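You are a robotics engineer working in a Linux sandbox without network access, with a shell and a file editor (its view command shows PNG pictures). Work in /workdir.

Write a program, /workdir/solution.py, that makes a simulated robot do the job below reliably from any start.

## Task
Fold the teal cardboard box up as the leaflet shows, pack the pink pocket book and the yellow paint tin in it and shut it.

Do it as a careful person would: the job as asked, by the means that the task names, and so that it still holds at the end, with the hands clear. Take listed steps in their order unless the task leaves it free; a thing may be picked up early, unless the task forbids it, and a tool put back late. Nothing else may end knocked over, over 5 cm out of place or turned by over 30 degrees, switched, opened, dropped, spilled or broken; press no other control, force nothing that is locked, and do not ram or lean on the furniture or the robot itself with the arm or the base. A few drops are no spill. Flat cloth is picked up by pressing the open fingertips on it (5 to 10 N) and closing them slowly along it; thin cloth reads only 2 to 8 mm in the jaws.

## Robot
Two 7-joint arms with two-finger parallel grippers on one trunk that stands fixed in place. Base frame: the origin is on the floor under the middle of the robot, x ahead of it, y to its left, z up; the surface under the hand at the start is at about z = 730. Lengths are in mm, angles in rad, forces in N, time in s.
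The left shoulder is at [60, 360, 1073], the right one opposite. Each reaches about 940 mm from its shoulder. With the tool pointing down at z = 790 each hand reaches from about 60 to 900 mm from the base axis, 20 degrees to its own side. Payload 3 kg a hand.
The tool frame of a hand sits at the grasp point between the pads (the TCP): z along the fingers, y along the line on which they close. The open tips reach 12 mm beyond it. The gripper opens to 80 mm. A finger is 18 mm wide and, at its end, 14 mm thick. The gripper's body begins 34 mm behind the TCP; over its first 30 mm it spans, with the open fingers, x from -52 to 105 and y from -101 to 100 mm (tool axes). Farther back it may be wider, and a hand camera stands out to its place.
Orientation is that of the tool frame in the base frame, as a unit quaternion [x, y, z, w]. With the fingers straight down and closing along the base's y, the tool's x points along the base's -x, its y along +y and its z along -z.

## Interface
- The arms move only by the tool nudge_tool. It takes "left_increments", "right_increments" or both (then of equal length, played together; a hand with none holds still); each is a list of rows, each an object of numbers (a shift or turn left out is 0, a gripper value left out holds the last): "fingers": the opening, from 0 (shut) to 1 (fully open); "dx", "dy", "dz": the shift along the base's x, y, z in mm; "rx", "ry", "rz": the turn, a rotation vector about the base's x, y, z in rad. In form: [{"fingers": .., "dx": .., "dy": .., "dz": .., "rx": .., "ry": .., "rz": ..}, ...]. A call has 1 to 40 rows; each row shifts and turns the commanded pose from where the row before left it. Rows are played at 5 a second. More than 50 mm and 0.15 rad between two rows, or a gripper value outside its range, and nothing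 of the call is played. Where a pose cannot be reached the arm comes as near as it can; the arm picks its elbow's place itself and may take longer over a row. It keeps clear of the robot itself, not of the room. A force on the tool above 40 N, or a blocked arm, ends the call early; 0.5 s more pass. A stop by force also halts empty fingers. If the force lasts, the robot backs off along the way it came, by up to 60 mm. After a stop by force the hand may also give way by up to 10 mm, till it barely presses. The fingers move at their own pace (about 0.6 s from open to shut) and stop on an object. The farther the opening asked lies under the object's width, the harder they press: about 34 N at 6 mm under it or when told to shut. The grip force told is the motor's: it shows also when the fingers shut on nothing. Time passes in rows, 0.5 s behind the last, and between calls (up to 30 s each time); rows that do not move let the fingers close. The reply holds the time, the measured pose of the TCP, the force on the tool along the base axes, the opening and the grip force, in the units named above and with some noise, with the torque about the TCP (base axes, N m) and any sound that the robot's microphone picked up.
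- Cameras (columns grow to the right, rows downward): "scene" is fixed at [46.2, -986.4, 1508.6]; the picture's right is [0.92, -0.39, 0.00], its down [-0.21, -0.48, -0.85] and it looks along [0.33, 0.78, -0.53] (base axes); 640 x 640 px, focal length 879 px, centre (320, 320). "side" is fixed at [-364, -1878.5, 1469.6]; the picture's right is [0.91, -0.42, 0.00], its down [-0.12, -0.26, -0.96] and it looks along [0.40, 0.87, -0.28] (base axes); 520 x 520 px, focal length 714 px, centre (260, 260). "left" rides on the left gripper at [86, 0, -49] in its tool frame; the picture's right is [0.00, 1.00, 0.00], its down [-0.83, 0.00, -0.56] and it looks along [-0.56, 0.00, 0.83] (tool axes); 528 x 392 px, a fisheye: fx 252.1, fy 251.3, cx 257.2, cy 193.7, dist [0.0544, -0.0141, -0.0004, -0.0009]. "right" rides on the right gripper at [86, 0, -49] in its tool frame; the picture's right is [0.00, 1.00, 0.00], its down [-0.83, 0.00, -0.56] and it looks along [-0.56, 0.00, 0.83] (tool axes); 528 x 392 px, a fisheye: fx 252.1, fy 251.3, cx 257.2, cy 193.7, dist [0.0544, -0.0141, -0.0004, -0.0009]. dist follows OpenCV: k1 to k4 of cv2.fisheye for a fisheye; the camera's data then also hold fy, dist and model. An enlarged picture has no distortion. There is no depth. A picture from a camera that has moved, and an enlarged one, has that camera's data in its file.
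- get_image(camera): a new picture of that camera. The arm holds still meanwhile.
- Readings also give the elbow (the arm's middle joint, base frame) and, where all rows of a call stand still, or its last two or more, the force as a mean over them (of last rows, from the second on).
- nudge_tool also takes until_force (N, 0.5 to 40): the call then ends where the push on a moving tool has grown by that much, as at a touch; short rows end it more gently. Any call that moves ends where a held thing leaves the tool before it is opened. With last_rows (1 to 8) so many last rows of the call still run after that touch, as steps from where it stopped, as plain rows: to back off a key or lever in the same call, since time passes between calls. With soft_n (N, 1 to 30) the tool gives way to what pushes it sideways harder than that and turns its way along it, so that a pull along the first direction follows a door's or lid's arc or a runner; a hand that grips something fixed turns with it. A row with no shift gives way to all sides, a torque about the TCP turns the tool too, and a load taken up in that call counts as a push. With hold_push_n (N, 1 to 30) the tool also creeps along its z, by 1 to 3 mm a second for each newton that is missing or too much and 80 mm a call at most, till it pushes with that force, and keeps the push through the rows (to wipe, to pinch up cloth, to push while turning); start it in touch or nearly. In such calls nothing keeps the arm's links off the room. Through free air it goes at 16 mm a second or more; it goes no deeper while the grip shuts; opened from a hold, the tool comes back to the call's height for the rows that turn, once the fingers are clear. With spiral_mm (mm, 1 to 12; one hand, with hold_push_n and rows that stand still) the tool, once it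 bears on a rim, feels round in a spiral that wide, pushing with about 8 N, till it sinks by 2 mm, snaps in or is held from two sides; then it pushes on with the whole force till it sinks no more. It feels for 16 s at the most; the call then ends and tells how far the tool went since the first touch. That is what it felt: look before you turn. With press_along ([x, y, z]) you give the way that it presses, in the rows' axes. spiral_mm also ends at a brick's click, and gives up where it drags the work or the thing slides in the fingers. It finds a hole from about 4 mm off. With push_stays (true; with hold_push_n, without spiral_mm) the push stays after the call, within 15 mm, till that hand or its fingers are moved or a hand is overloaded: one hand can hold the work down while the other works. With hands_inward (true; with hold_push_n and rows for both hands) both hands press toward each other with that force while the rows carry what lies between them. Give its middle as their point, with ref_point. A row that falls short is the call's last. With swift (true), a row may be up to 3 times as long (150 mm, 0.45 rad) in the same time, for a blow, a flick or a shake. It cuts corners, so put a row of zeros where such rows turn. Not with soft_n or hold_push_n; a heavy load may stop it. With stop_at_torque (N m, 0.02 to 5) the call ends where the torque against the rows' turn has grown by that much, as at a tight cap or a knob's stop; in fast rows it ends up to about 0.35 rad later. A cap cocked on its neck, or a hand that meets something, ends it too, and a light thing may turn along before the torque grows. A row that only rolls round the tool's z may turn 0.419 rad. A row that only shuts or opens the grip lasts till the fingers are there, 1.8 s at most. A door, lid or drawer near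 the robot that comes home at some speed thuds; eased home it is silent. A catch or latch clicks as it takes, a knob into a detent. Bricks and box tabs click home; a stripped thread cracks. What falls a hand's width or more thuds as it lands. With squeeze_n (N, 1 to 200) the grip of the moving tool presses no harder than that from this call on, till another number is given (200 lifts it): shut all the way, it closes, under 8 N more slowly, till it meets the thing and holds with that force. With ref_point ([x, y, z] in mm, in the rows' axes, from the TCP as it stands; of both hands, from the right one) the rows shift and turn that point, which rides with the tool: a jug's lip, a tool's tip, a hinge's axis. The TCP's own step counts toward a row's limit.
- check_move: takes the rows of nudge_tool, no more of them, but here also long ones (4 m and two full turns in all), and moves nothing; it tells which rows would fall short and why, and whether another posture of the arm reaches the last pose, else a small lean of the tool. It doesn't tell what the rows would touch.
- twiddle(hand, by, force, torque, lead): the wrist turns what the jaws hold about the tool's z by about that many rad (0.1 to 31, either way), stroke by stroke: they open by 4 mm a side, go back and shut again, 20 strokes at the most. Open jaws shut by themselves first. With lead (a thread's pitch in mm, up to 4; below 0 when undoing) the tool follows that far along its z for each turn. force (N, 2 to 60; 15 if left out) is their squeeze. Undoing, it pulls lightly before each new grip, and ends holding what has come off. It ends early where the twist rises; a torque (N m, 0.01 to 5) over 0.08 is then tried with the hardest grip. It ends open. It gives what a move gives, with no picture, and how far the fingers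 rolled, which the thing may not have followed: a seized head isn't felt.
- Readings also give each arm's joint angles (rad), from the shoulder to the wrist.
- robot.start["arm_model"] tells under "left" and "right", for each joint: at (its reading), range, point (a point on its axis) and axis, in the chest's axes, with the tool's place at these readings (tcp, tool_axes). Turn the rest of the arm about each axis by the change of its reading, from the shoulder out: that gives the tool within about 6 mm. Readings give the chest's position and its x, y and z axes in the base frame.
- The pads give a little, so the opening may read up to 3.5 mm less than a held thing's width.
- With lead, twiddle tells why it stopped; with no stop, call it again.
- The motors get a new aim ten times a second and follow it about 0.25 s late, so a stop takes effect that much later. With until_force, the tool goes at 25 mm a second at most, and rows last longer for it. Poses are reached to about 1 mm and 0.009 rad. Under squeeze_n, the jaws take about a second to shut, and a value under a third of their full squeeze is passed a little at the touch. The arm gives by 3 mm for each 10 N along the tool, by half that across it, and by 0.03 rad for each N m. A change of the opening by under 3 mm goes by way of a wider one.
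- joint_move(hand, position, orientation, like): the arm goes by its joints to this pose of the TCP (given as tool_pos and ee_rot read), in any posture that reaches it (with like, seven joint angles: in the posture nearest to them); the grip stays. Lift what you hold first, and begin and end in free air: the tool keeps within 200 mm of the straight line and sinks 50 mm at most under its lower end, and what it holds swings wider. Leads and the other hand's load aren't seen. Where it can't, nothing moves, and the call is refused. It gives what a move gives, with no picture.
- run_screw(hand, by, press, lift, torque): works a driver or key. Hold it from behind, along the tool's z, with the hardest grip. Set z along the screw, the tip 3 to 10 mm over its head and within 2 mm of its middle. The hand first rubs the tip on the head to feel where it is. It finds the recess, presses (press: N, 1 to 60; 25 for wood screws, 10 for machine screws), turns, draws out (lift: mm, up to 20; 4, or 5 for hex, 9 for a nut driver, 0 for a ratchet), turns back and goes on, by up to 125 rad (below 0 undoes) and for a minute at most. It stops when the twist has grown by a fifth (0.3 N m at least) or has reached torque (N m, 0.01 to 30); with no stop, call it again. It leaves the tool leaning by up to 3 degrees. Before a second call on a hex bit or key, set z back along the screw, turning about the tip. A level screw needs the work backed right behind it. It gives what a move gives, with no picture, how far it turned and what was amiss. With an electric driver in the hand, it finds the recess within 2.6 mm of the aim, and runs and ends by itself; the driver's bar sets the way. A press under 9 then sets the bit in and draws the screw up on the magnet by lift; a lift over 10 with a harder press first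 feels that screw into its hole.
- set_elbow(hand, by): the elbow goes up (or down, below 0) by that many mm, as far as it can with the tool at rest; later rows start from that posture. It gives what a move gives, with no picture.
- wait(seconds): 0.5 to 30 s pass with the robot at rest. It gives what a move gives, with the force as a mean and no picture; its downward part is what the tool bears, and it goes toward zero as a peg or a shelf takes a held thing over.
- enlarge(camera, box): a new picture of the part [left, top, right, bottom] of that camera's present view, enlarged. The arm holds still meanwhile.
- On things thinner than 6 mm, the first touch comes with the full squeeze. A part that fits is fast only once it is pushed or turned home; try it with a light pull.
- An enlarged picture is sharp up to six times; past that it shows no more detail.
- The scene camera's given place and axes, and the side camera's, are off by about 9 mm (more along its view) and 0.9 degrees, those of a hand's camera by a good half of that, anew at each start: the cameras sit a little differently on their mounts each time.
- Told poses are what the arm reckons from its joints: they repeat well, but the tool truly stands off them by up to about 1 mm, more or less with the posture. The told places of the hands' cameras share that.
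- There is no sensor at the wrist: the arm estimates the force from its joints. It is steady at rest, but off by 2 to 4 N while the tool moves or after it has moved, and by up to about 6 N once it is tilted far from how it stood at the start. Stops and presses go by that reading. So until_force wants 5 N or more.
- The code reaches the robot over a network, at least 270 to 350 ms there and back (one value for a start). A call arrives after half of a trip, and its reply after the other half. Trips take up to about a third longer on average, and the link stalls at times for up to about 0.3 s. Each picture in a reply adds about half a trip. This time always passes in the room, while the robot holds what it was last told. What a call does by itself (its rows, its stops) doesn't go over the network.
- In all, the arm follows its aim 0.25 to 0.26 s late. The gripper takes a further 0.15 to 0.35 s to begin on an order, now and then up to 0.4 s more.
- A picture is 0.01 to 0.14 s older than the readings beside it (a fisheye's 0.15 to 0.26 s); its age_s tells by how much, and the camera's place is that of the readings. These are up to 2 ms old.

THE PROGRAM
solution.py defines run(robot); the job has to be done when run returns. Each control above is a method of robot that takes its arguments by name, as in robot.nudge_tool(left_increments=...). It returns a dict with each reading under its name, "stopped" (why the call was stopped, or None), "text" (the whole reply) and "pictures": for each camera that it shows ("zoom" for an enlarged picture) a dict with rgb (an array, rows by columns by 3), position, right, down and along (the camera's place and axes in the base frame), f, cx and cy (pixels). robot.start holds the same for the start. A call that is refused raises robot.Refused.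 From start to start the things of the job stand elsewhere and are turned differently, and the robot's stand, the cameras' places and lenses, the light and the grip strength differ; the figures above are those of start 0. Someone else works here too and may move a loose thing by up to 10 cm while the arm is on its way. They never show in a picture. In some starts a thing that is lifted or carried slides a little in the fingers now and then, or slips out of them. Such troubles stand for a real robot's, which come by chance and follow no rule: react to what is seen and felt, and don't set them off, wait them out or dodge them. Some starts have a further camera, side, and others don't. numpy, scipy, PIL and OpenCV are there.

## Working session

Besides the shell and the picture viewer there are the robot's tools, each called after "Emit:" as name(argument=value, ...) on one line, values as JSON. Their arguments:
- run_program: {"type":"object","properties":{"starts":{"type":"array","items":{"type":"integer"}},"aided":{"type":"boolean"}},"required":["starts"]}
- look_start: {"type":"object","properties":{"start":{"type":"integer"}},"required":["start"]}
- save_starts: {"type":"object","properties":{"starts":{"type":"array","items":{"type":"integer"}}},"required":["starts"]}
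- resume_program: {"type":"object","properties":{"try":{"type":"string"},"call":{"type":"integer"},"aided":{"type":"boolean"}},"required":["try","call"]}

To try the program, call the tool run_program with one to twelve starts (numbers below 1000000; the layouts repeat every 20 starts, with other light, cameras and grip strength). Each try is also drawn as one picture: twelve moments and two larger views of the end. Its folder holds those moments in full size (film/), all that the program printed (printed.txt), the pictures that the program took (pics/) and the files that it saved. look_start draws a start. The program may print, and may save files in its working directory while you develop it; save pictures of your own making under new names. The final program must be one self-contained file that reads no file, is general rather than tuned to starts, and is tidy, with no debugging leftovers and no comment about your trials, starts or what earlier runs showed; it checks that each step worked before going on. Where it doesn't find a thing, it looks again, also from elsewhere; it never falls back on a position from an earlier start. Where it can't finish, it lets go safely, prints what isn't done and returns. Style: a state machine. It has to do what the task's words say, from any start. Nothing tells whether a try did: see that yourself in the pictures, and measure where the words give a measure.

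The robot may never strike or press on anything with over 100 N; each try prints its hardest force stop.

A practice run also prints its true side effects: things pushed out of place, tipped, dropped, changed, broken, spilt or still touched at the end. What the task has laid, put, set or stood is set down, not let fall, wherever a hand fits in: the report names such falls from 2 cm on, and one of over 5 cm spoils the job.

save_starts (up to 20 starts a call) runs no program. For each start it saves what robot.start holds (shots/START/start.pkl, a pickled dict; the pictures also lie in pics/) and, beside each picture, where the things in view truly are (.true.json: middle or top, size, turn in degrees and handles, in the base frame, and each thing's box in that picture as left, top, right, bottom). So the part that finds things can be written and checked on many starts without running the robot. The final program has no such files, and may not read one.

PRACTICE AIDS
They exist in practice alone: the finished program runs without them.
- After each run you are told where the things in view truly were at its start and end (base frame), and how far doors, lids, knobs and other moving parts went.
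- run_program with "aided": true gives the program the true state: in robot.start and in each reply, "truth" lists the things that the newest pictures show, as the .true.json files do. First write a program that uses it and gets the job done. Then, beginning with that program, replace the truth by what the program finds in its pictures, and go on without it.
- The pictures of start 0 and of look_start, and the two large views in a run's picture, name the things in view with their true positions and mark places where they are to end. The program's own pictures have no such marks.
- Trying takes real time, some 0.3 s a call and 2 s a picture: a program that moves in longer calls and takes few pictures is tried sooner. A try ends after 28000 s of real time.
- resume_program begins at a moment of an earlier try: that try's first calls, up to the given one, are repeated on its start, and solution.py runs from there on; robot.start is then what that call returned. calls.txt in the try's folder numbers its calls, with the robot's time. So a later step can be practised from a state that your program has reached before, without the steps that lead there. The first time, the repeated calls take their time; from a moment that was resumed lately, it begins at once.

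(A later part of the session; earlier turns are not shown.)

View /workdir/tmp/a.png

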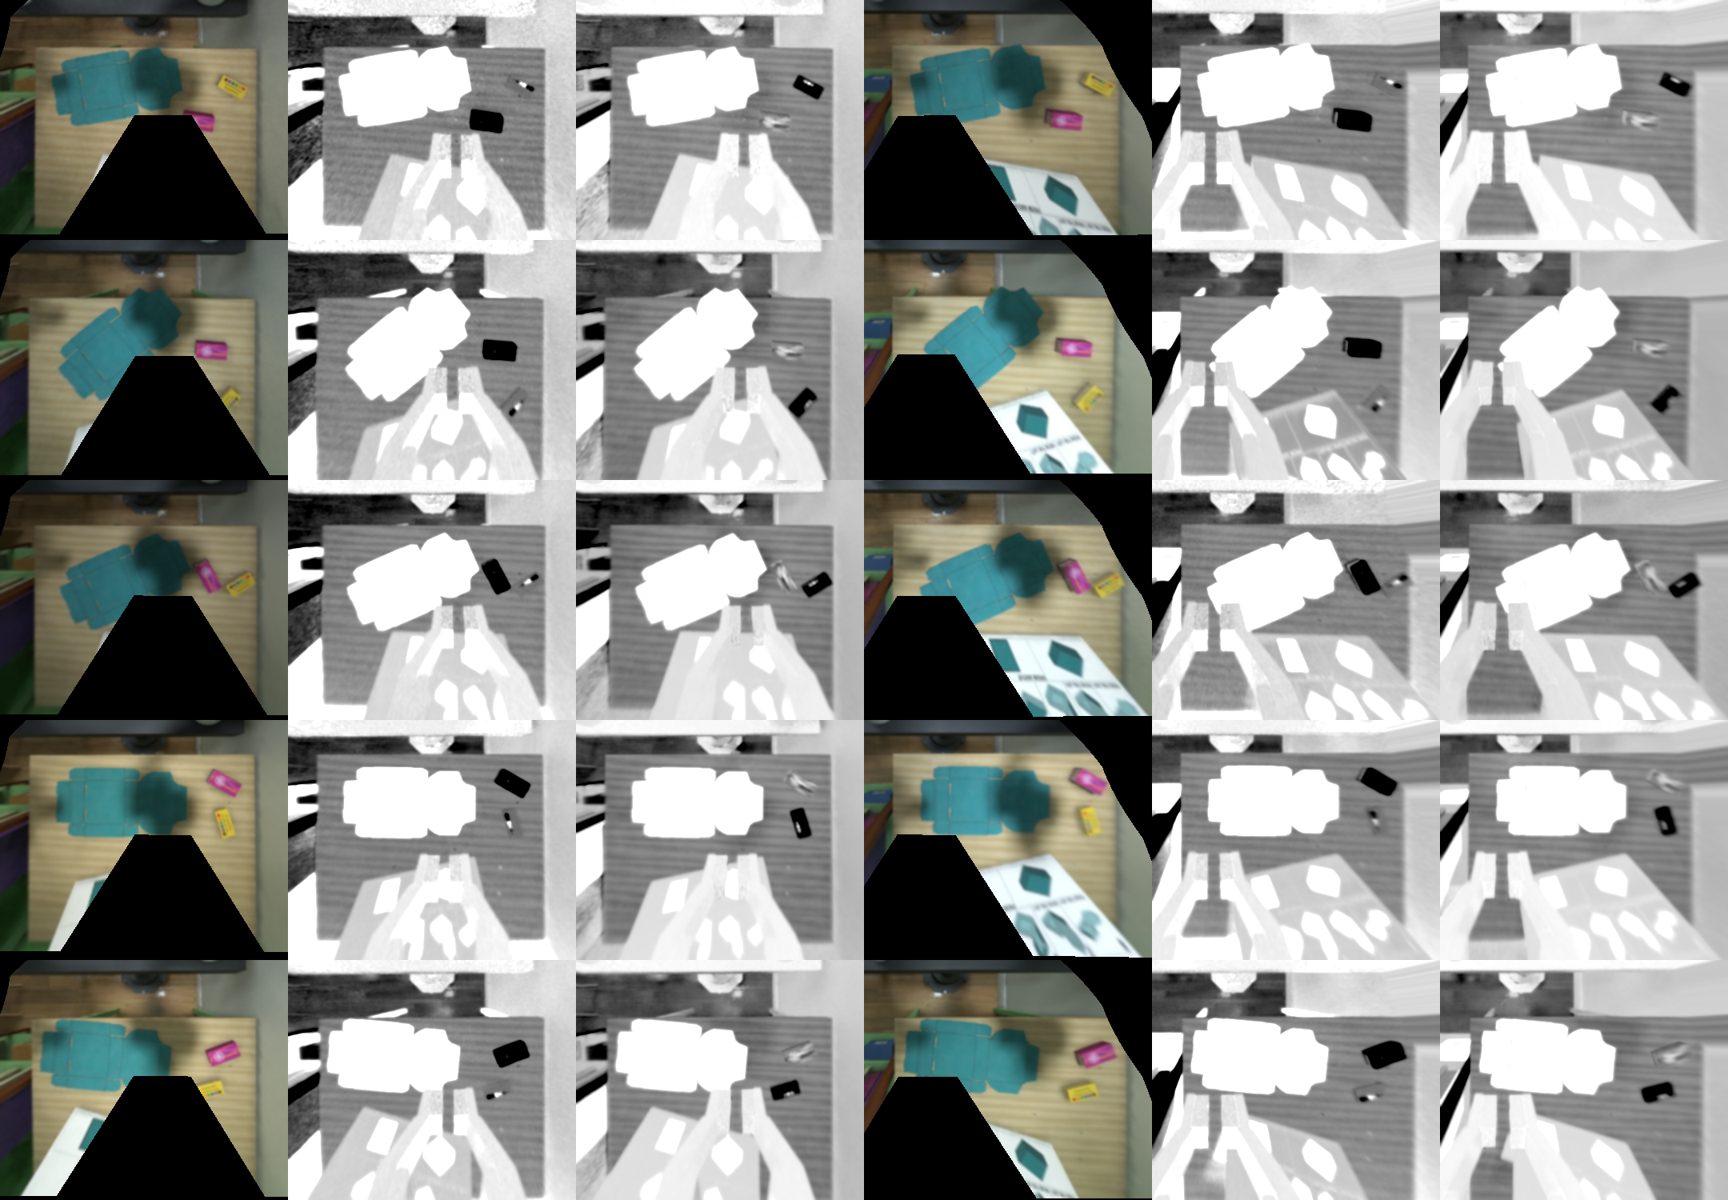

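```bash
cd /workdir && ls -la . p src && cat p/a_head.py p/b_box.py p/c_view.py
```

```text
.:
total 84
drwxr-xr-x  9 agent agent 4096 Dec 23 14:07 .
drwxr-xr-x 22 root  root  4096 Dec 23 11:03 ..
-rw-r--r--  1 agent agent 2076 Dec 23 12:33 clear.py
-rw-r--r--  1 agent agent  321 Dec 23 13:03 gaps.py
-rw-r--r--  1 agent agent 1472 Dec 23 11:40 kin.py
-rwxr-xr-x  1 agent agent  122 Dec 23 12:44 l.sh
-rwxr-xr-x  1 agent agent  270 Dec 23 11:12 last.sh
-rwxr-xr-x  1 agent agent  107 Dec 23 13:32 m.sh
-rwxr-xr-x  1 agent agent  117 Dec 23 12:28 mk.sh
-rw-r--r--  1 agent agent 2674 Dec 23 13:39 mock.py
-rw-r--r--  1 agent agent  704 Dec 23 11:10 mont.py
-rw-r--r--  1 agent agent 2255 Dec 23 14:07 off.py
drwxr-xr-x  2 agent agent 4096 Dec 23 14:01 p
drwxr-xr-x  2 agent agent 4096 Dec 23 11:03 pics
drwxr-xr-x 77 agent agent 4096 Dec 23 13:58 runs
drwxr-xr-x 22 agent agent 4096 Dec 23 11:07 shots
-rw-r--r--  1 agent agent 7842 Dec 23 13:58 solution.py
drwxr-xr-x  2 agent agent 4096 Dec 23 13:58 src
drwxr-xr-x  3 agent agent 4096 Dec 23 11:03 start0
drwxr-xr-x  2 agent agent 4096 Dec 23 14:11 tmp

p:
total 32
drwxr-xr-x 2 agent agent 4096 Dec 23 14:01 .
drwxr-xr-x 9 agent agent 4096 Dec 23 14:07 ..
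-rw-r--r-- 1 agent agent 1124 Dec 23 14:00 a_head.py
-rw-r--r-- 1 agent agent 5103 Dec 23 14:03 b_box.py
-rw-r--r-- 1 agent agent 8422 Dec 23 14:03 c_view.py

src:
total 148
drwxr-xr-x 2 agent agent 4096 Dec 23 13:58 .
drwxr-xr-x 9 agent agent 4096 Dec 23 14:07 ..
-rw-r--r-- 1 agent agent  895 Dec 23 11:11 e1.py
-rw-r--r-- 1 agent agent 1017 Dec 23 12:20 e10.py
-rw-r--r-- 1 agent agent  915 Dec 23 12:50 e11.py
-rw-r--r-- 1 agent agent 1235 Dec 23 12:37 e12.py
-rw-r--r-- 1 agent agent  786 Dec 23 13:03 e13.py
-rw-r--r-- 1 agent agent  895 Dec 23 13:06 e14.py
-rw-r--r-- 1 agent agent  278 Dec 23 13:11 e15.py
-rw-r--r-- 1 agent agent  784 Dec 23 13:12 e16.py
-rw-r--r-- 1 agent agent  607 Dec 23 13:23 e17.py
-rw-r--r-- 1 agent agent  819 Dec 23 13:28 e18.py
-rw-r--r-- 1 agent agent 1094 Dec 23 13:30 e19.py
-rw-r--r-- 1 agent agent 1433 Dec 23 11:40 e2.py
-rw-r--r-- 1 agent agent 1465 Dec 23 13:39 e20.py
-rw-r--r-- 1 agent agent 1737 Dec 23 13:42 e21.py
-rw-r--r-- 1 agent agent 1196 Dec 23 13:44 e22.py
-rw-r--r-- 1 agent agent 1917 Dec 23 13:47 e23.py
-rw-r--r-- 1 agent agent   98 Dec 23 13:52 e24.py
-rw-r--r-- 1 agent agent  844 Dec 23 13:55 e25.py
-rw-r--r-- 1 agent agent  549 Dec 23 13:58 e26.py
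-rw-r--r-- 1 agent agent 2133 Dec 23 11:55 e3.py
-rw-r--r-- 1 agent agent  447 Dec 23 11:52 e4.py
-rw-r--r-- 1 agent agent 1689 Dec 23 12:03 e5.py
-rw-r--r-- 1 agent agent 1775 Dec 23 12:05 e6.py
-rw-r--r-- 1 agent agent 1234 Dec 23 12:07 e7.py
-rw-r--r-- 1 agent agent 1155 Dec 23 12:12 e8.py
-rw-r--r-- 1 agent agent  232 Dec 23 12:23 e9.py
-rw-r--r-- 1 agent agent 2070 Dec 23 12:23 s1.py
-rw-r--r-- 1 agent agent 2834 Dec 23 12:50 s2.py
-rw-r--r-- 1 agent agent 1072 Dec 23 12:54 s3.py
-rw-r--r-- 1 agent agent 2196 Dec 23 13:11 s4.py
-rw-r--r-- 1 agent agent 1185 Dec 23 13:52 s5.py
-rw-r--r-- 1 agent agent 4772 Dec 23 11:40 xlib.py
-rw-r--r-- 1 agent agent 7293 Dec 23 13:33 ylib.py
"""Fold the teal mailer box, pack the pocket book and the paint tin in it, and shut it.

Lengths are in mm and angles in degrees. The box frame has its origin on the table under the
middle of the box's floor, x away from the robot, y toward the lid and z up. It is mirrored when
the lid lies to the robot's right, so one description of each step serves both cases. FRONT is
the hand on the front wall's side and BACK the hand on the lid's side.
"""
import re
from collections import namedtuple

import cv2
import numpy as np
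from scipy.ndimage import map_coordinates
from scipy.optimize import least_squares
from scipy.spatial.transform import Rotation

X, Y, Z = np.eye(3)
NEAR, FAR = -1, 1
FRONT, BACK = -1, 1
TABLE_Z = 730.0
CARD = 3.0


def vec(*numbers):
    return np.array(numbers, float)


def cos(angle):
    return np.cos(np.radians(angle))


def sin(angle):
    return np.sin(np.radians(angle))


def wrap(angle, period=360):
    return (angle + period / 2) % period - period / 2


def turn(axis, angle):
    """Matrix of a turn about a unit axis."""
    return cv2.Rodrigues(np.radians(angle) * vec(*axis))[0]


# ---------------------------------------------------------------- the box's shape

class Panel:
    """A flat, convex part of the blank. Its outline begins with the two ends of its crease."""

    def __init__(self, parent, outline):
        self.parent = parent
        self.corners = np.array([(x, y, CARD / 2) for x, y in outline])
        edges = np.roll(self.corners, -1, 0) - self.corners
        lengths = np.linalg.norm(edges, axis=1)
        normals = np.cross(edges, Z) / lengths[:, None]
        self.normals = normals * np.sign((self.corners[0] - self.corners.mean(0)) @ normals[0])
        self.axis = np.cross(Z, self.normals[0])
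        marks = [(i, along / length) for i, length in enumerate(lengths)
                 for along in np.linspace(3, length - 3, int(length / 6))]
        self.rim = np.array([self.corners[i] + share * edges[i] for i, share in marks])
        self.rim_normals = np.array([self.normals[i] for i, _ in marks])


def symmetric(half):
    """Outline of a panel on the blank's long axis, from the half with positive x."""
    mirrored = [(-x, y) for x, y in half]
    return mirrored[:1] + half + mirrored[:0:-1]


def blank_panels():
    panels = {
        'floor': Panel(None, symmetric([(81.5, -76.6), (81.5, 76.7)])),
        'front': Panel('floor', symmetric([(82.7, -76.6), (82.7, -124.6)])),
        'top': Panel('front', symmetric([(78.5, -124.6), (78.5, -131.3)])),
        'inner': Panel('top', symmetric([(78.5, -131.3), (76.2, -177.2)])),
        'back': Panel('floor', symmetric([(82.7, 76.7), (82.7, 124.6)])),
        'lid': Panel('back', symmetric([(77.5, 124.6), (77.5, 267.6)])),
        'flap': Panel('lid', symmetric([(72, 267.6), (60.5, 307.5)])),
    }
    for side in (NEAR, FAR):
        for name, parent, outline in (
                (('side', side), 'floor', [(81.5, -73), (81.5, 73), (129.5, 73), (129.5, -73)]),
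                (('ear', side, FRONT), ('side', side),
                 [(85, -73), (128, -73), (128, -112), (117.5, -132.7), (85, -132.7)]),
                (('ear', side, BACK), ('side', side),
                 [(85, 73), (128, 73), (128, 108.5), (118, 128.2), (85, 128.2)]),
                (('tab', side), 'inner', [(29, -177.2), (61, -177.2), (60, -180.2), (30, -180.2)]),
                (('wing', side), 'lid',
                 [(77.5, 260.8), (77.5, 130.6), (86, 132), (100, 144.8), (117.5, 174), (117.5, 245.3)])):
            panels[name] = Panel(parent, [(side * x, y) for x, y in outline])
    return panels


PANELS = blank_panels()


class Box:
    """Where the box lies ('x', 'y', 'yaw') and how far each panel is folded."""

    def __init__(self, state):
        self.state = {**dict.fromkeys(PANELS, 0.0), **state}
        self.origin = vec(state['x'], state['y'], TABLE_Z)
        self.mirror = 1 if cos(state['yaw']) > 0 else -1
        self.axes = turn(Z, state['yaw']) @ np.diag([self.mirror, 1, 1])

    def __getitem__(self, name):
        return self.state[name]

    def changed(self, values):
        return Box({**self.state, **dict(values)})

    def to_base(self, points):
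        return self.origin + points @ self.axes.T

    def from_base(self, points):
        return (points - self.origin) @ self.axes

    def frames(self):
        """For each panel, the turn and shift that take its flat points to the base frame."""
        frames = {None: (self.axes, self.origin)}
        for name, panel in PANELS.items():
            axes, shift = frames[panel.parent]
            folded = axes @ turn(panel.axis, self[name])
            frames[name] = folded, shift + (axes - folded) @ panel.corners[0]
        return frames

    def corners(self):
        frames = self.frames()
        return np.concatenate([panel.corners @ frames[name][0].T + frames[name][1]
                               for name, panel in PANELS.items()])

    def cast(self, eye, rays):
        """How far each ray goes to the card, and whether it meets a teal face or a cut edge."""
        depth, teal = np.full(len(rays), np.inf), np.zeros(len(rays), bool)
        frames = self.frames()
        for name, panel in PANELS.items():
            axes, shift = frames[name]
            normals = np.vstack([Z, -Z, panel.normals])
            offsets = np.r_[CARD, 0, np.sum(panel.normals * panel.corners, 1)]
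            speed = rays @ axes @ normals.T + 1e-12
            reach = (offsets - normals @ ((eye - shift) @ axes)) / speed
            entries = np.where(speed < 0, reach, 0)
            entry = entries.max(1)
            hit = (entry < np.where(speed > 0, reach, np.inf).min(1)) & (entry < depth)
            depth[hit] = entry[hit]
            teal[hit] = np.isin(entries[hit].argmax(1), PRINTED[name])
        return depth, teal


def printed_faces(name):
    """Faces of a panel's slab that are teal: its two sides and the edges that are creases."""
    panel = PANELS[name]
    children = [child for child in PANELS.values() if child.parent == name]
    return [0, 1, 2] + [2 + np.argmin(panel.normals @ child.normals[0]) for child in children]


PRINTED = {name: printed_faces(name) for name in PANELS}


# ---------------------------------------------------------------- pictures

class View:
    """A picture of a hand camera, with the hand's pose and the correction of the camera's mount."""

    def __init__(self, arm, picture, hand, mount):
        self.arm, self.picture, self.hand = arm, picture, hand
        self.rgb = cv2.GaussianBlur(picture['rgb'].astype(np.float32), (0, 0), 0.6)
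        red, green, blue = np.moveaxis(self.rgb, -1, 0)
        self.cyan = (green + blue) / 2 - 0.76 * red
        self.teal = ((np.minimum(green, blue) > 1.4 * red + 4)
                     & (blue > 0.7 * green) & (green > 0.7 * blue))
        self.remount(mount)

    def remount(self, mount):
        told = np.stack([self.picture[key] for key in ('right', 'down', 'along')], 1)
        self.eye = self.picture['position'] + told @ mount[:3]
        self.axes = told @ cv2.Rodrigues(np.radians(mount[3:]))[0]

    def project(self, points):
        local = (points - self.eye) @ self.axes
        radius = np.hypot(local[..., 0], local[..., 1]) + 1e-9
        angle = np.minimum(np.arctan2(radius, local[..., 2]), 1.5)
        bent = angle * np.polyval([*self.picture['dist'][::-1], 1], angle ** 2)
        centre = vec(self.picture['cx'], self.picture['cy']) - 0.5
        focal = vec(self.picture['f'], self.picture['fy'])
        return local[..., :2] * (bent / radius)[..., None] * focal + centre

    def sees(self, points, margin=4):
        """Which points lie in the picture and are not behind the camera's own hand."""
        rays = points - self.eye
        pixels = self.project(points)
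        seen = np.all((pixels > 4) & (pixels < vec(*self.teal.shape[::-1]) - 5), -1)
        seen &= rays @ self.axes[:, 2] > cos(59) * np.linalg.norm(rays, axis=-1)
        eye, rays = (self.eye - self.hand.place) @ self.hand.axes, rays @ self.hand.axes
        for plane in (10, -10):
            reach = (plane - eye[0]) / np.minimum(rays[..., 0], -1e-6)
            across = np.abs(eye[1] + reach * rays[..., 1]) - self.hand.width / 2
            along = eye[2] + reach * rays[..., 2]
            finger = (along < 13 + margin) & (across > -margin) & (across < 20 + margin - along / 3)
            seen &= ~(finger | (along < -28))
        return seen

    def sample(self, image, pixels):
        return map_coordinates(image.astype(np.float32), [pixels[..., 1], pixels[..., 0]],
                               order=1, mode='nearest')

    def colours(self, points):
        pixels = self.project(points)
        return np.stack([self.sample(self.rgb[..., i], pixels) for i in range(3)])


class Outline:
    """Points on the rims of the box's teal faces in one view, and the edges found near them."""

    def __init__(self, view, box, reach):
        self.view = view
        frames = box.frames()
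        owner, flat, outward = [], [], []
        for index, (name, panel) in enumerate(PANELS.items()):
            axes, shift = frames[name]
            for face in (-1, 1):
                owner += [index] * len(panel.rim)
                flat.append(panel.rim + face * CARD / 2 * Z)
                outward.append(np.cross(panel.rim_normals, Z) @ axes.T)
        self.owner, self.flat = np.array(owner), np.concatenate(flat)
        points = self.points(frames)
        rays = points - view.eye
        aside = np.cross(rays, np.concatenate(outward))
        aside *= 0.5 / np.linalg.norm(aside, axis=1, keepdims=True)
        depths, teals = zip(*(box.cast(view.eye, rays + way * aside) for way in (1, -1)))
        aside *= np.where(teals[0], -1, 1)[:, None]
        keep = (teals[0] != teals[1]) & (np.minimum(*depths) > 0.97) & view.sees(points)
        pixels = view.project(points)
        normals = view.project(points + aside) - pixels
        scale = np.linalg.norm(normals, axis=1, keepdims=True) + 1e-9
        keep &= ~box.cast(view.eye, rays + aside / scale * 1.8)[1]
        keep &= box.cast(view.eye, rays - aside / scale * 2.5)[1]
        self.expected = self.owner[keep]
        self.normals = (normals / scale)[keep]
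        self.targets, found = self.search(pixels[keep], self.normals, reach)
        self.owner, self.flat = self.owner[keep][found], self.flat[keep][found]
        self.normals, self.targets = self.normals[found], self.targets[found]

    def search(self, pixels, normals, reach):
        """Where along each normal the teal falls off most sharply, and whether it does at all."""
        steps = np.arange(-reach - 2, reach + 2.1, 0.5)
        cyan = self.view.sample(self.view.cyan, pixels[:, None] + steps[:, None] * normals[:, None])
        teal = self.view.sample(self.view.teal, pixels[:, None] + steps[:, None] * normals[:, None])
        fall = cyan[:, 2:-4] - cyan[:, 4:-2]
        before, middle, after = fall[:, :-2], fall[:, 1:-1], fall[:, 2:]
        share = 1 - np.maximum(np.minimum(cyan[:, 6:-2], cyan[:, 8:]), 0) / np.maximum(cyan[:, :-8], 1)
        edge = (middle >= before) & (middle > after) & (teal[:, :-8] > 0.5) & (share > 0.4)
        best = np.argmax(edge * (share + 1 - 0.4 * np.abs(steps[4:-4]) / reach), 1)
        at = np.arange(len(pixels)), best
        peak = 0.25 * (after[at] - before[at]) / (2 * middle[at] - before[at] - after[at] + 1e-9)
        return pixels + (steps[4:-4][best] + peak)[:, None] * normals, edge[at]

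    def points(self, frames):
        axes, shifts = (np.array([frames[name][i] for name in PANELS]) for i in (0, 1))
        return np.einsum('nij,nj->ni', axes[self.owner], self.flat) + shifts[self.owner]

    def errors(self, frames):
        return np.sum((self.view.project(self.points(frames)) - self.targets) * self.normals, 1)


MOUNT_DOUBT = vec(6, 6, 6, 0.5, 0.5, 0.5)
POSE_DOUBT = {'x': 20, 'y': 20, 'yaw': 10}


def fit_box(views, box, doubt, mounts=None, reaches=(12, 7, 4, 2)):
    """Fit the entries of the box named in doubt, and the cameras' mounts if they are given.

    Gives the box and the share of its expected outline that the pictures bear out.
    """
    names, arms = list(doubt), list(mounts or ())
    prior = np.r_[[box[name] for name in names], np.zeros(len(MOUNT_DOUBT) * len(arms))]
    spread = np.r_[list(doubt.values()), np.tile(MOUNT_DOUBT, len(arms))]
    values = np.concatenate([prior[:len(names)]] + [mounts[arm] for arm in arms])

    def adopt(values):
        if arms:
            mounts.update(zip(arms, values[len(names):].reshape(len(arms), -1)))
            for view in views:
                view.remount(mounts[view.arm])
        return box.changed(zip(names, values))

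    def misfit(values, outlines, scale):
        frames = adopt(values).frames()
        errors = np.concatenate([outline.errors(frames) for outline in outlines]) / scale
        return np.r_[np.sign(errors) * np.sqrt(np.log1p(errors ** 2)) * scale, (values - prior) / spread]

    for reach in reaches:
        outlines = [Outline(view, adopt(values), reach) for view in views]
        values = least_squares(misfit, values, x_scale=spread, args=(outlines, reach / 4),
                               max_nfev=12, xtol=1e-6, ftol=1e-4).x
    box = adopt(values)
    agreed = sum(np.sum(np.abs(outline.errors(box.frames())) < 1.2) for outline in outlines)
    fit_box.outlines = outlines
    return box, agreed / max(30, sum(len(outline.expected) for outline in outlines))


CELL = 3
GRID = np.stack(np.meshgrid(np.arange(120, 1020, CELL), np.arange(-420, 660, CELL), [TABLE_Z],
                            indexing='ij'), -1)[:, :, 0]


def search_blank(views):
    """Rough pose of the flat blank, by matching its shape to a map of the table; or None."""
    points = GRID + CARD * Z
    votes = sum(view.sees(points) * (2 * view.sample(view.teal, view.project(points)) - 1)
                for view in views)
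    half = 320 // CELL
    votes = np.pad(np.clip(votes, -1, 1), half).astype(np.float32)
    best, box = 0.6, None
    for yaw in range(0, 360, 3):
        shape = np.zeros((2 * half + 1, 2 * half + 1), np.float32)
        for panel in PANELS.values():
            corners = (panel.corners @ turn(Z, yaw).T)[:, 1::-1] / CELL + half
            cv2.fillConvexPoly(shape, np.round(corners).astype(np.int32), 1)
        _, score, _, (column, row) = cv2.minMaxLoc(cv2.matchTemplate(votes, shape, cv2.TM_CCORR))
        if score / shape.sum() > best:
            best = score / shape.sum()
            box = Box({'x': GRID[row, column, 0], 'y': GRID[row, column, 1], 'yaw': yaw})
    return box
```

```bash
cd /workdir && cat src/ylib.py src/s2.py src/e11.py
```

```text
import numpy as np, pickle, time, re
from scipy.spatial.transform import Rotation as Rot
from PIL import Image
LOG=open('log.txt','w');TRACE=open('trace.pkl','wb')
def log(*a):
    print(*a,file=LOG,flush=True)
np.set_printoptions(precision=1,suppress=True,linewidth=200)
def V(*a): return np.array(a,float)
def unit(v): v=np.array(v,float); return v/np.linalg.norm(v)
def rot(axis,deg): return Rot.from_rotvec(unit(axis)*np.radians(deg)).as_matrix()
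def cs(d): return np.cos(np.radians(d))
def sn(d): return np.sin(np.radians(d))
X,Y,Z=np.eye(3)
TIP=12.2
def aim(cam,lx=0,ly=0):
    """fingers down, camera toward azimuth cam; body leaning lx deg toward +x and ly deg toward +y (roll first, then pitch about the closing line)"""
    x=V(cs(cam),sn(cam),0);z=-Z;y=np.cross(z,x)
    l=V(lx,ly,0)
    return rot(np.cross(Z,y),l@y)@rot(np.cross(Z,x),l@x)@np.stack([x,y,z],1)
def pad(R,w,side):
    """lowest corner of the pad on that side (work-frame direction)"""
    return V(-8.3*np.clip(R[2,0]*20,-1,1),np.sign(R[:,1]@side)*w/2,TIP)
def low(R):
    return V(-8.3*np.clip(R[2,0]*20,-1,1),0,TIP)
def P(at,R,w=None,ref=None):
    ref=low(R) if ref is None else V(*ref)
    return (V(*at)-R@ref,R,w)
class Rig:
    """hands are 'f' (front wall's side) and 'b' (lid's side); poses in the box frame"""
    def __init__(s,robot):
        s.robot=robot;s.r=robot.start;s.T={};s.A0={};s.n=0;s.t0=time.time()
        s.note(s.r);s.locate()
        s.cmd={};s.sync()
        s.cams=dict(robot.start.get('pictures') or {})
    def locate(s):
        b=s.T['box'];c=V(*b['centre']);yaw=b['yaw']
        M={'left side':(-81.5,0),'right side':(81.5,0),'front wall':(0,-76.6),'back wall':(0,76.7)}
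        if abs(s.T.get('back wall',{}).get('now',9))<1: 
            M['lid']=(0,124.6)
            if abs(s.T.get('lid',{}).get('now',9))<1: M['lid flap']=(0,267.6)
        if abs(s.T.get('front wall',{}).get('now',9))<1: M['wall top']=(0,-124.6);M['inner wall']=(0,-131.3)
        a=[0j]+[complex(*M[k]) for k in M if k in s.fresh];q=[complex(*c[:2])]+[complex(*s.T[k]['pivot'][:2]) for k in M if k in s.fresh]
        a=np.array(a);q=np.array(q)
        e=np.sum((q-q.mean())*np.conj(a-a.mean()))+3000*np.exp(1j*np.radians(yaw));e/=abs(e);o=q.mean()-e*a.mean()
        yaw=np.degrees(np.angle(e))
        s.c=V(o.real,o.imag,730);s.flip=abs(yaw)>90
        s.R=rot(Z,yaw)@np.diag([-1 if s.flip else 1,1,1]);s.M=np.diag([1,-1 if s.flip else 1,1])
        s.H={'f':'left','b':'right'} if s.flip else {'f':'right','b':'left'}
    def base(s,h): h=s.H[h];return V(*s.r[h+'_tool_pos']),Rot.from_quat(s.r[h+'_ee_rot']).as_matrix()
    def inbox(s,p,R): return s.R.T@(p-s.c),s.R.T@R@s.M
    def meas(s,h): return s.inbox(*s.base(h))
    def at(s,h): return s.inbox(*s.cmd[h])
    def point(s,h,ref): p,R=s.meas(h);return p+R@V(*ref)
    def sync(s,*hs):
        for h in hs or 'fb': s.cmd[h]=s.base(h)
    def force(s,h): return s.R.T@V(*s.r[s.H[h]+'_force'])
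    def width(s,h): return s.r[s.H[h]+'_width']
    def a(s,n): return s.T[n]['now']
    def note(s,r):
        s.r={**s.r,**r}
        s.fresh=set()
        for t in r.get('truth',[]):
            n=t['name'].replace('teal cardboard box','').strip() or 'box'
            s.T[n]=t;s.fresh.add(n)
    def call(s,name,**k):
        r=getattr(s.robot,name)(**k);s.n+=1;s.note(r)
        pickle.dump((name,k,{a:b for a,b in r.items() if a!='pictures'}),TRACE);TRACE.flush()
        return r
    def angles(s):
        o=[]
        for n in sorted(s.fresh):
            t=s.T[n]
            if 'now' in t and abs(t['now'])>.5: o.append('%s=%.0f'%(''.join(w[0] for w in n.split()),t['now']))
        b=s.T['box']
        return 'box %s y%.0f t%.0f '%(np.round(s.R.T@(V(*b['centre'])-s.c)).astype(int),b['yaw'],b['tilt'])+' '.join(o)
    def show(s,tag,hands='fb'):
        o='%d %s:'%(s.n,tag)
        for h in hands:
            o+=' %s e%s F%s w%.1f'%(h,s.meas(h)[0]-s.at(h)[0],np.round(s.force(h)).astype(int),s.width(h))
        ex=[l for l in s.r['text'].split('\n') if not l.startswith(('left_','right_','left joints','right joints','clock','chest','head','stops so','hardest','taken'))]
        log(o,'|',s.angles(),*ex)
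    def play(s,paths,**kw):
        n=max(len(p) for p in paths.values());i=0;tries=0
        while i<n:
            args={};aims={}
            for h,Q in paths.items():
                Q=list(Q)+[Q[-1]]*(n-len(Q));rows=[];aims[h]=[]
                p0,R0=s.cmd[h]
                for p,R,w in Q[i:i+40]:
                    p=s.c+s.R@p;R=s.R@R@s.M
                    d=p-p0;rv=Rot.from_matrix(R@R0.T).as_rotvec()
                    d*=min(1,49.9/(np.linalg.norm(d)+1e-9));rv*=min(1,.149/(np.linalg.norm(rv)+1e-9))
                    row=dict(zip(('dx','dy','dz','rx','ry','rz'),map(float,[*d,*rv])))
                    if w is not None: row['fingers']=float(np.clip(w/80,0,1))
                    rows.append(row);p0,R0=p0+d,Rot.from_rotvec(rv).as_matrix()@R0
                args[s.H[h]+'_increments']=rows;s.cmd[h]=(p0,R0)
            r=s.call('nudge_tool',**args,**kw)
            m=re.search(r'\(row (\d+):.*short by',r['text'])
            k=re.search(r'stopped in row (\d+).*(held thing|passed its limit)',r['text'])
            if k and tries<5:
                tries+=1;s.show('LEFT')
                for h in 'fb': paths.setdefault(h,[(*s.at(h),None)])
                s.sync();i+=int(k[1])-1;continue
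            if m and tries<3:
                tries+=1;s.show('SHORT');s.sync();i+=int(m[1])-1;continue
            if r['stopped'] or m:
                getattr(s,'lenient',0) or s.show('STOP');s.sync()
                if 'until_force' not in kw and not getattr(s,'lenient',0): raise SystemExit
                break
            i+=40
        return r
    def line(s,a,b,w=None,step=40,turn=.13):
        rv=Rot.from_matrix(b[1]@a[1].T).as_rotvec()
        n=max(1,int(np.ceil(max(np.linalg.norm(b[0]-a[0])/step,np.linalg.norm(rv)/turn))))
        return [(a[0]+(b[0]-a[0])*k/n,Rot.from_rotvec(rv*k/n).as_matrix()@a[1],w) for k in range(1,n+1)]
    def go(s,f=None,b=None,step=40,turn=.13,**opts):
        paths={}
        for h,W in(('f',f),('b',b)):
            if W is None: continue
            a=s.at(h);Q=[]
            if isinstance(W,tuple): W=[W]
            st=step
            for wp in W:
                if np.isscalar(wp): st=wp;continue
                Q+=s.line(a,wp,wp[2],st,turn);a=wp
            paths[h]=Q
        return s.play(paths,**opts)
    def up(s,h,d=(0,0,60),w=None):
        p,R=s.at(h);return (p+V(*d),R,w)
    def wait(s,t): s.call('wait',seconds=t)
    def snap(s,tag,cam='scene',at=(0,0,20),half=150):
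        if at is None: p=s.call('get_image',camera=s.H.get(cam,cam))['pictures'][s.H.get(cam,cam)]
        else:
            if cam not in s.cams: s.cams[cam]=s.call('get_image',camera=cam)['pictures'][cam]
            c=s.cams[cam];d=s.c+s.R@V(*at)-c['position'];z=d@c['along']
            u=d@c['right']/z*c['f']+c['cx'];v=d@c['down']/z*c['f']+c['cy'];k=half*c['f']/z
            W=c['rgb'].shape[1]
            u=np.clip(u,k,W-k);v=np.clip(v,k,W-k)
            p=s.call('enlarge',camera=cam,box=[int(u-k),int(v-k),int(u+k),int(v+k)])['pictures']['zoom']
        Image.fromarray(p['rgb']).save('s%03d_%s.png'%(s.n,tag))
        return p
SG={'f':-1,'b':1};OT={'f':'b','b':'f'}
SH=6
def az(d): return np.degrees(np.arctan2(d[1],d[0]))
def outer(R,d,w=SH): return pad(R,27+w,d)
def down(F,z0,z1): return [40,F(z0+30),12,F(z0+7),3,F(z0+1),1.5,F(z1)]
def press(x,y,R,w=60,high=40,deep=-8):
    H=lambda z:P((x,y,z),R,w)
    return [H(high)]+down(H,3,deep)
def pick(g,h,hinge,d,L,R,ref,other=None,pre=5,top=50,w=SH,high=40,release=True):
    hinge=V(*hinge,0);o=OT[h]
    def F(r,z): return P(hinge+d*r+Z*z,R,w,ref)
    def rz(): p=g.point(h,ref)-hinge;return V(p@d,p[2])
    k=max(0,0.3*(g.R@d)[0])
    g.go(**{h:[F(L+5,high)]+down(lambda z:F(L+5,z),0,-2)},**({o:other} if other else {}))
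    z0=rz()[1];zc=z0-.2
    for attempt in range(3):
        g.go(**{h:[F(L+5,zc),2,F(L,zc),1.5,F(L-pre,zc-k*pre)]});g.show('edge');e,z=rz();log('z0 %.1f edge %.1f %.1f'%(z0,e,z))
        def arc(a,p): return F(e-L+(L-p)*cs(a)+1.5*sn(a),z0+(L-p)*sn(a)-k*p*cs(a)+1.5*(1-cs(a)))
        g.go(**{h:[arc(a,pre) for a in np.linspace(2,top,13)]});g.show('picked')
        ok=(g.meas(h)[0]-g.at(h)[0])@d>1.3
        if ok and not release: return e,z0
        g.go(**{h:[arc(top*a,pre/2) for a in(.85,.7,.55)]+[F(e+2,z0+L*.35),F(e+5,z0+L*.35 if ok else 3)]});g.show('rest')
        if ok: return e,z0
        zc-=.7
    return e,z0

def over(g,h,hinge,d,L,R,ref,top,hold,ov=9,a0=18,pre=4):
    hinge=V(*hinge)
    def F(r,z): return P(hinge+d*r+Z*z,R,SH,ref)
    def at(a,p=0):
        if a<87: return F((L-p)*cs(a)+1.5*sn(a),max(2.5,1.5+(L-p)*sn(a)-1.5*cs(a)-ov))
        return F((L-ov)*cs(a)+1.5*sn(a),1.5+(L-ov)*sn(a)-1.5*cs(a))
    g.go(**{h:[at(a0,-6),3,at(a0),40]+[at(a,np.interp(a,(30,75),(pre,0))) for a in np.arange(a0,top,7)]+[at(top)]});g.show('over')
    if hold: g.wait(hold);g.show('held')
    g.go(**{h:[at(a) for a in np.linspace(top-10,.42*top-8,8)]+[F(L*cs(.42*top-8)+3,L+14)]});g.show('end')
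def fold(g,h,sx,hx,y,L,top,hold,other=None):
    s=SG[h];R=aim(90*s,-5*sx,12*s)
    e,z0=pick(g,h,(hx*sx,y),sx*X,L,R,outer(R,-sx*X),other)
    R=aim(90*s,0,12*s)
    over(g,h,((hx+e+1-L)*sx,y,z0),sx*X,L,R,outer(R,-sx*X),top,hold)
def grip_wall(g,h,sx,y=38,z=16):
    s=SG[h];R=aim(90*s,3*sx,12*s);H=lambda z,w:P((sx*(81.5+z*.05),y*s,z),R,w)
    return [H(62,26),15,H(z,26),H(z,0),H(z,0),H(z,0),H(z,0)]
def let_go(g,h,w=26):
    p,R=g.at(h);return [(p,R,w)]*4+[15,(p+(0,0,max(0,75-p[2])),R,w),40]
def ear(g,h,sx,top=158,hold=2):
    sy=SG[h];R=aim(90*sy,0,8*sy)
    def at(a,z=30,gap=0):
        u=V(-sx*sn(a),sy*cs(a),0);n=V(sx*cs(a),sy*sn(a),0)
        return P(V(sx*83,sy*73,z)+40*u+n*(gap+1.5+17*abs(cs(a))+9*abs(sn(a))),R,SH,(0,0,TIP))
    g.go(**{h:[at(-15,62,8),12,at(-15,30,8),40]+[at(a) for a in np.linspace(-10,90,9)]});g.show('ear90')
    g.go(**{h:[at(a) for a in np.linspace(100,top,7)]+[at(top)]*int(hold*5)});g.show('ear')
    g.go(**{h:[at(a) for a in np.linspace(top-15,70,6)]+[at(70,62)]});g.show('rest')
def run(robot):
    g=Rig(robot)
    g.go(f=P((-100,-60,50),aim(-90,0,-12),SH),b=P((60,90,50),aim(90,0,12),36))
    for h,sx,top,hold in(('f',-1,96,0),('b',1,152,10)):
        o=OT[h];g.locate()
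        fold(g,h,sx,81.5,28*SG[h],48,top,hold,press(-46*sx,28*SG[o],aim(90*SG[o],0,12*SG[o]),36,high=62))
        g.go(**{o:[4,g.up(o,(0,0,12)),40,g.up(o,(0,0,70))]})
    g.locate();g.go(b=grip_wall(g,'b',1),f=P((-150,-28,62),aim(-90,0,-12),SH));g.go(b=g.up('b',(0,0,-4)),step=2);g.show('grip')
    R=aim(-90,0,-12);over(g,'f',(-81.5,-28,0),-X,48,R,outer(R,X),151,10,a0=42,pre=3)
    g.locate();ear(g,'f',1,155)
    for h,sx,p in(('b',1,'b'),('b',-1,'f'),('f',-1,'f')):
        g.go(**{p:let_go(g,p)+([g.up(p,(0,SG[p]*60,55))] if p==h else [])});g.show('let go')
        g.locate();g.go(**{OT[h]:grip_wall(g,OT[h],sx)});g.show('grip')
        ear(g,h,sx,155)
    g.go(b=let_go(g,'b'));g.show('let go')
    g.snap('end')
```

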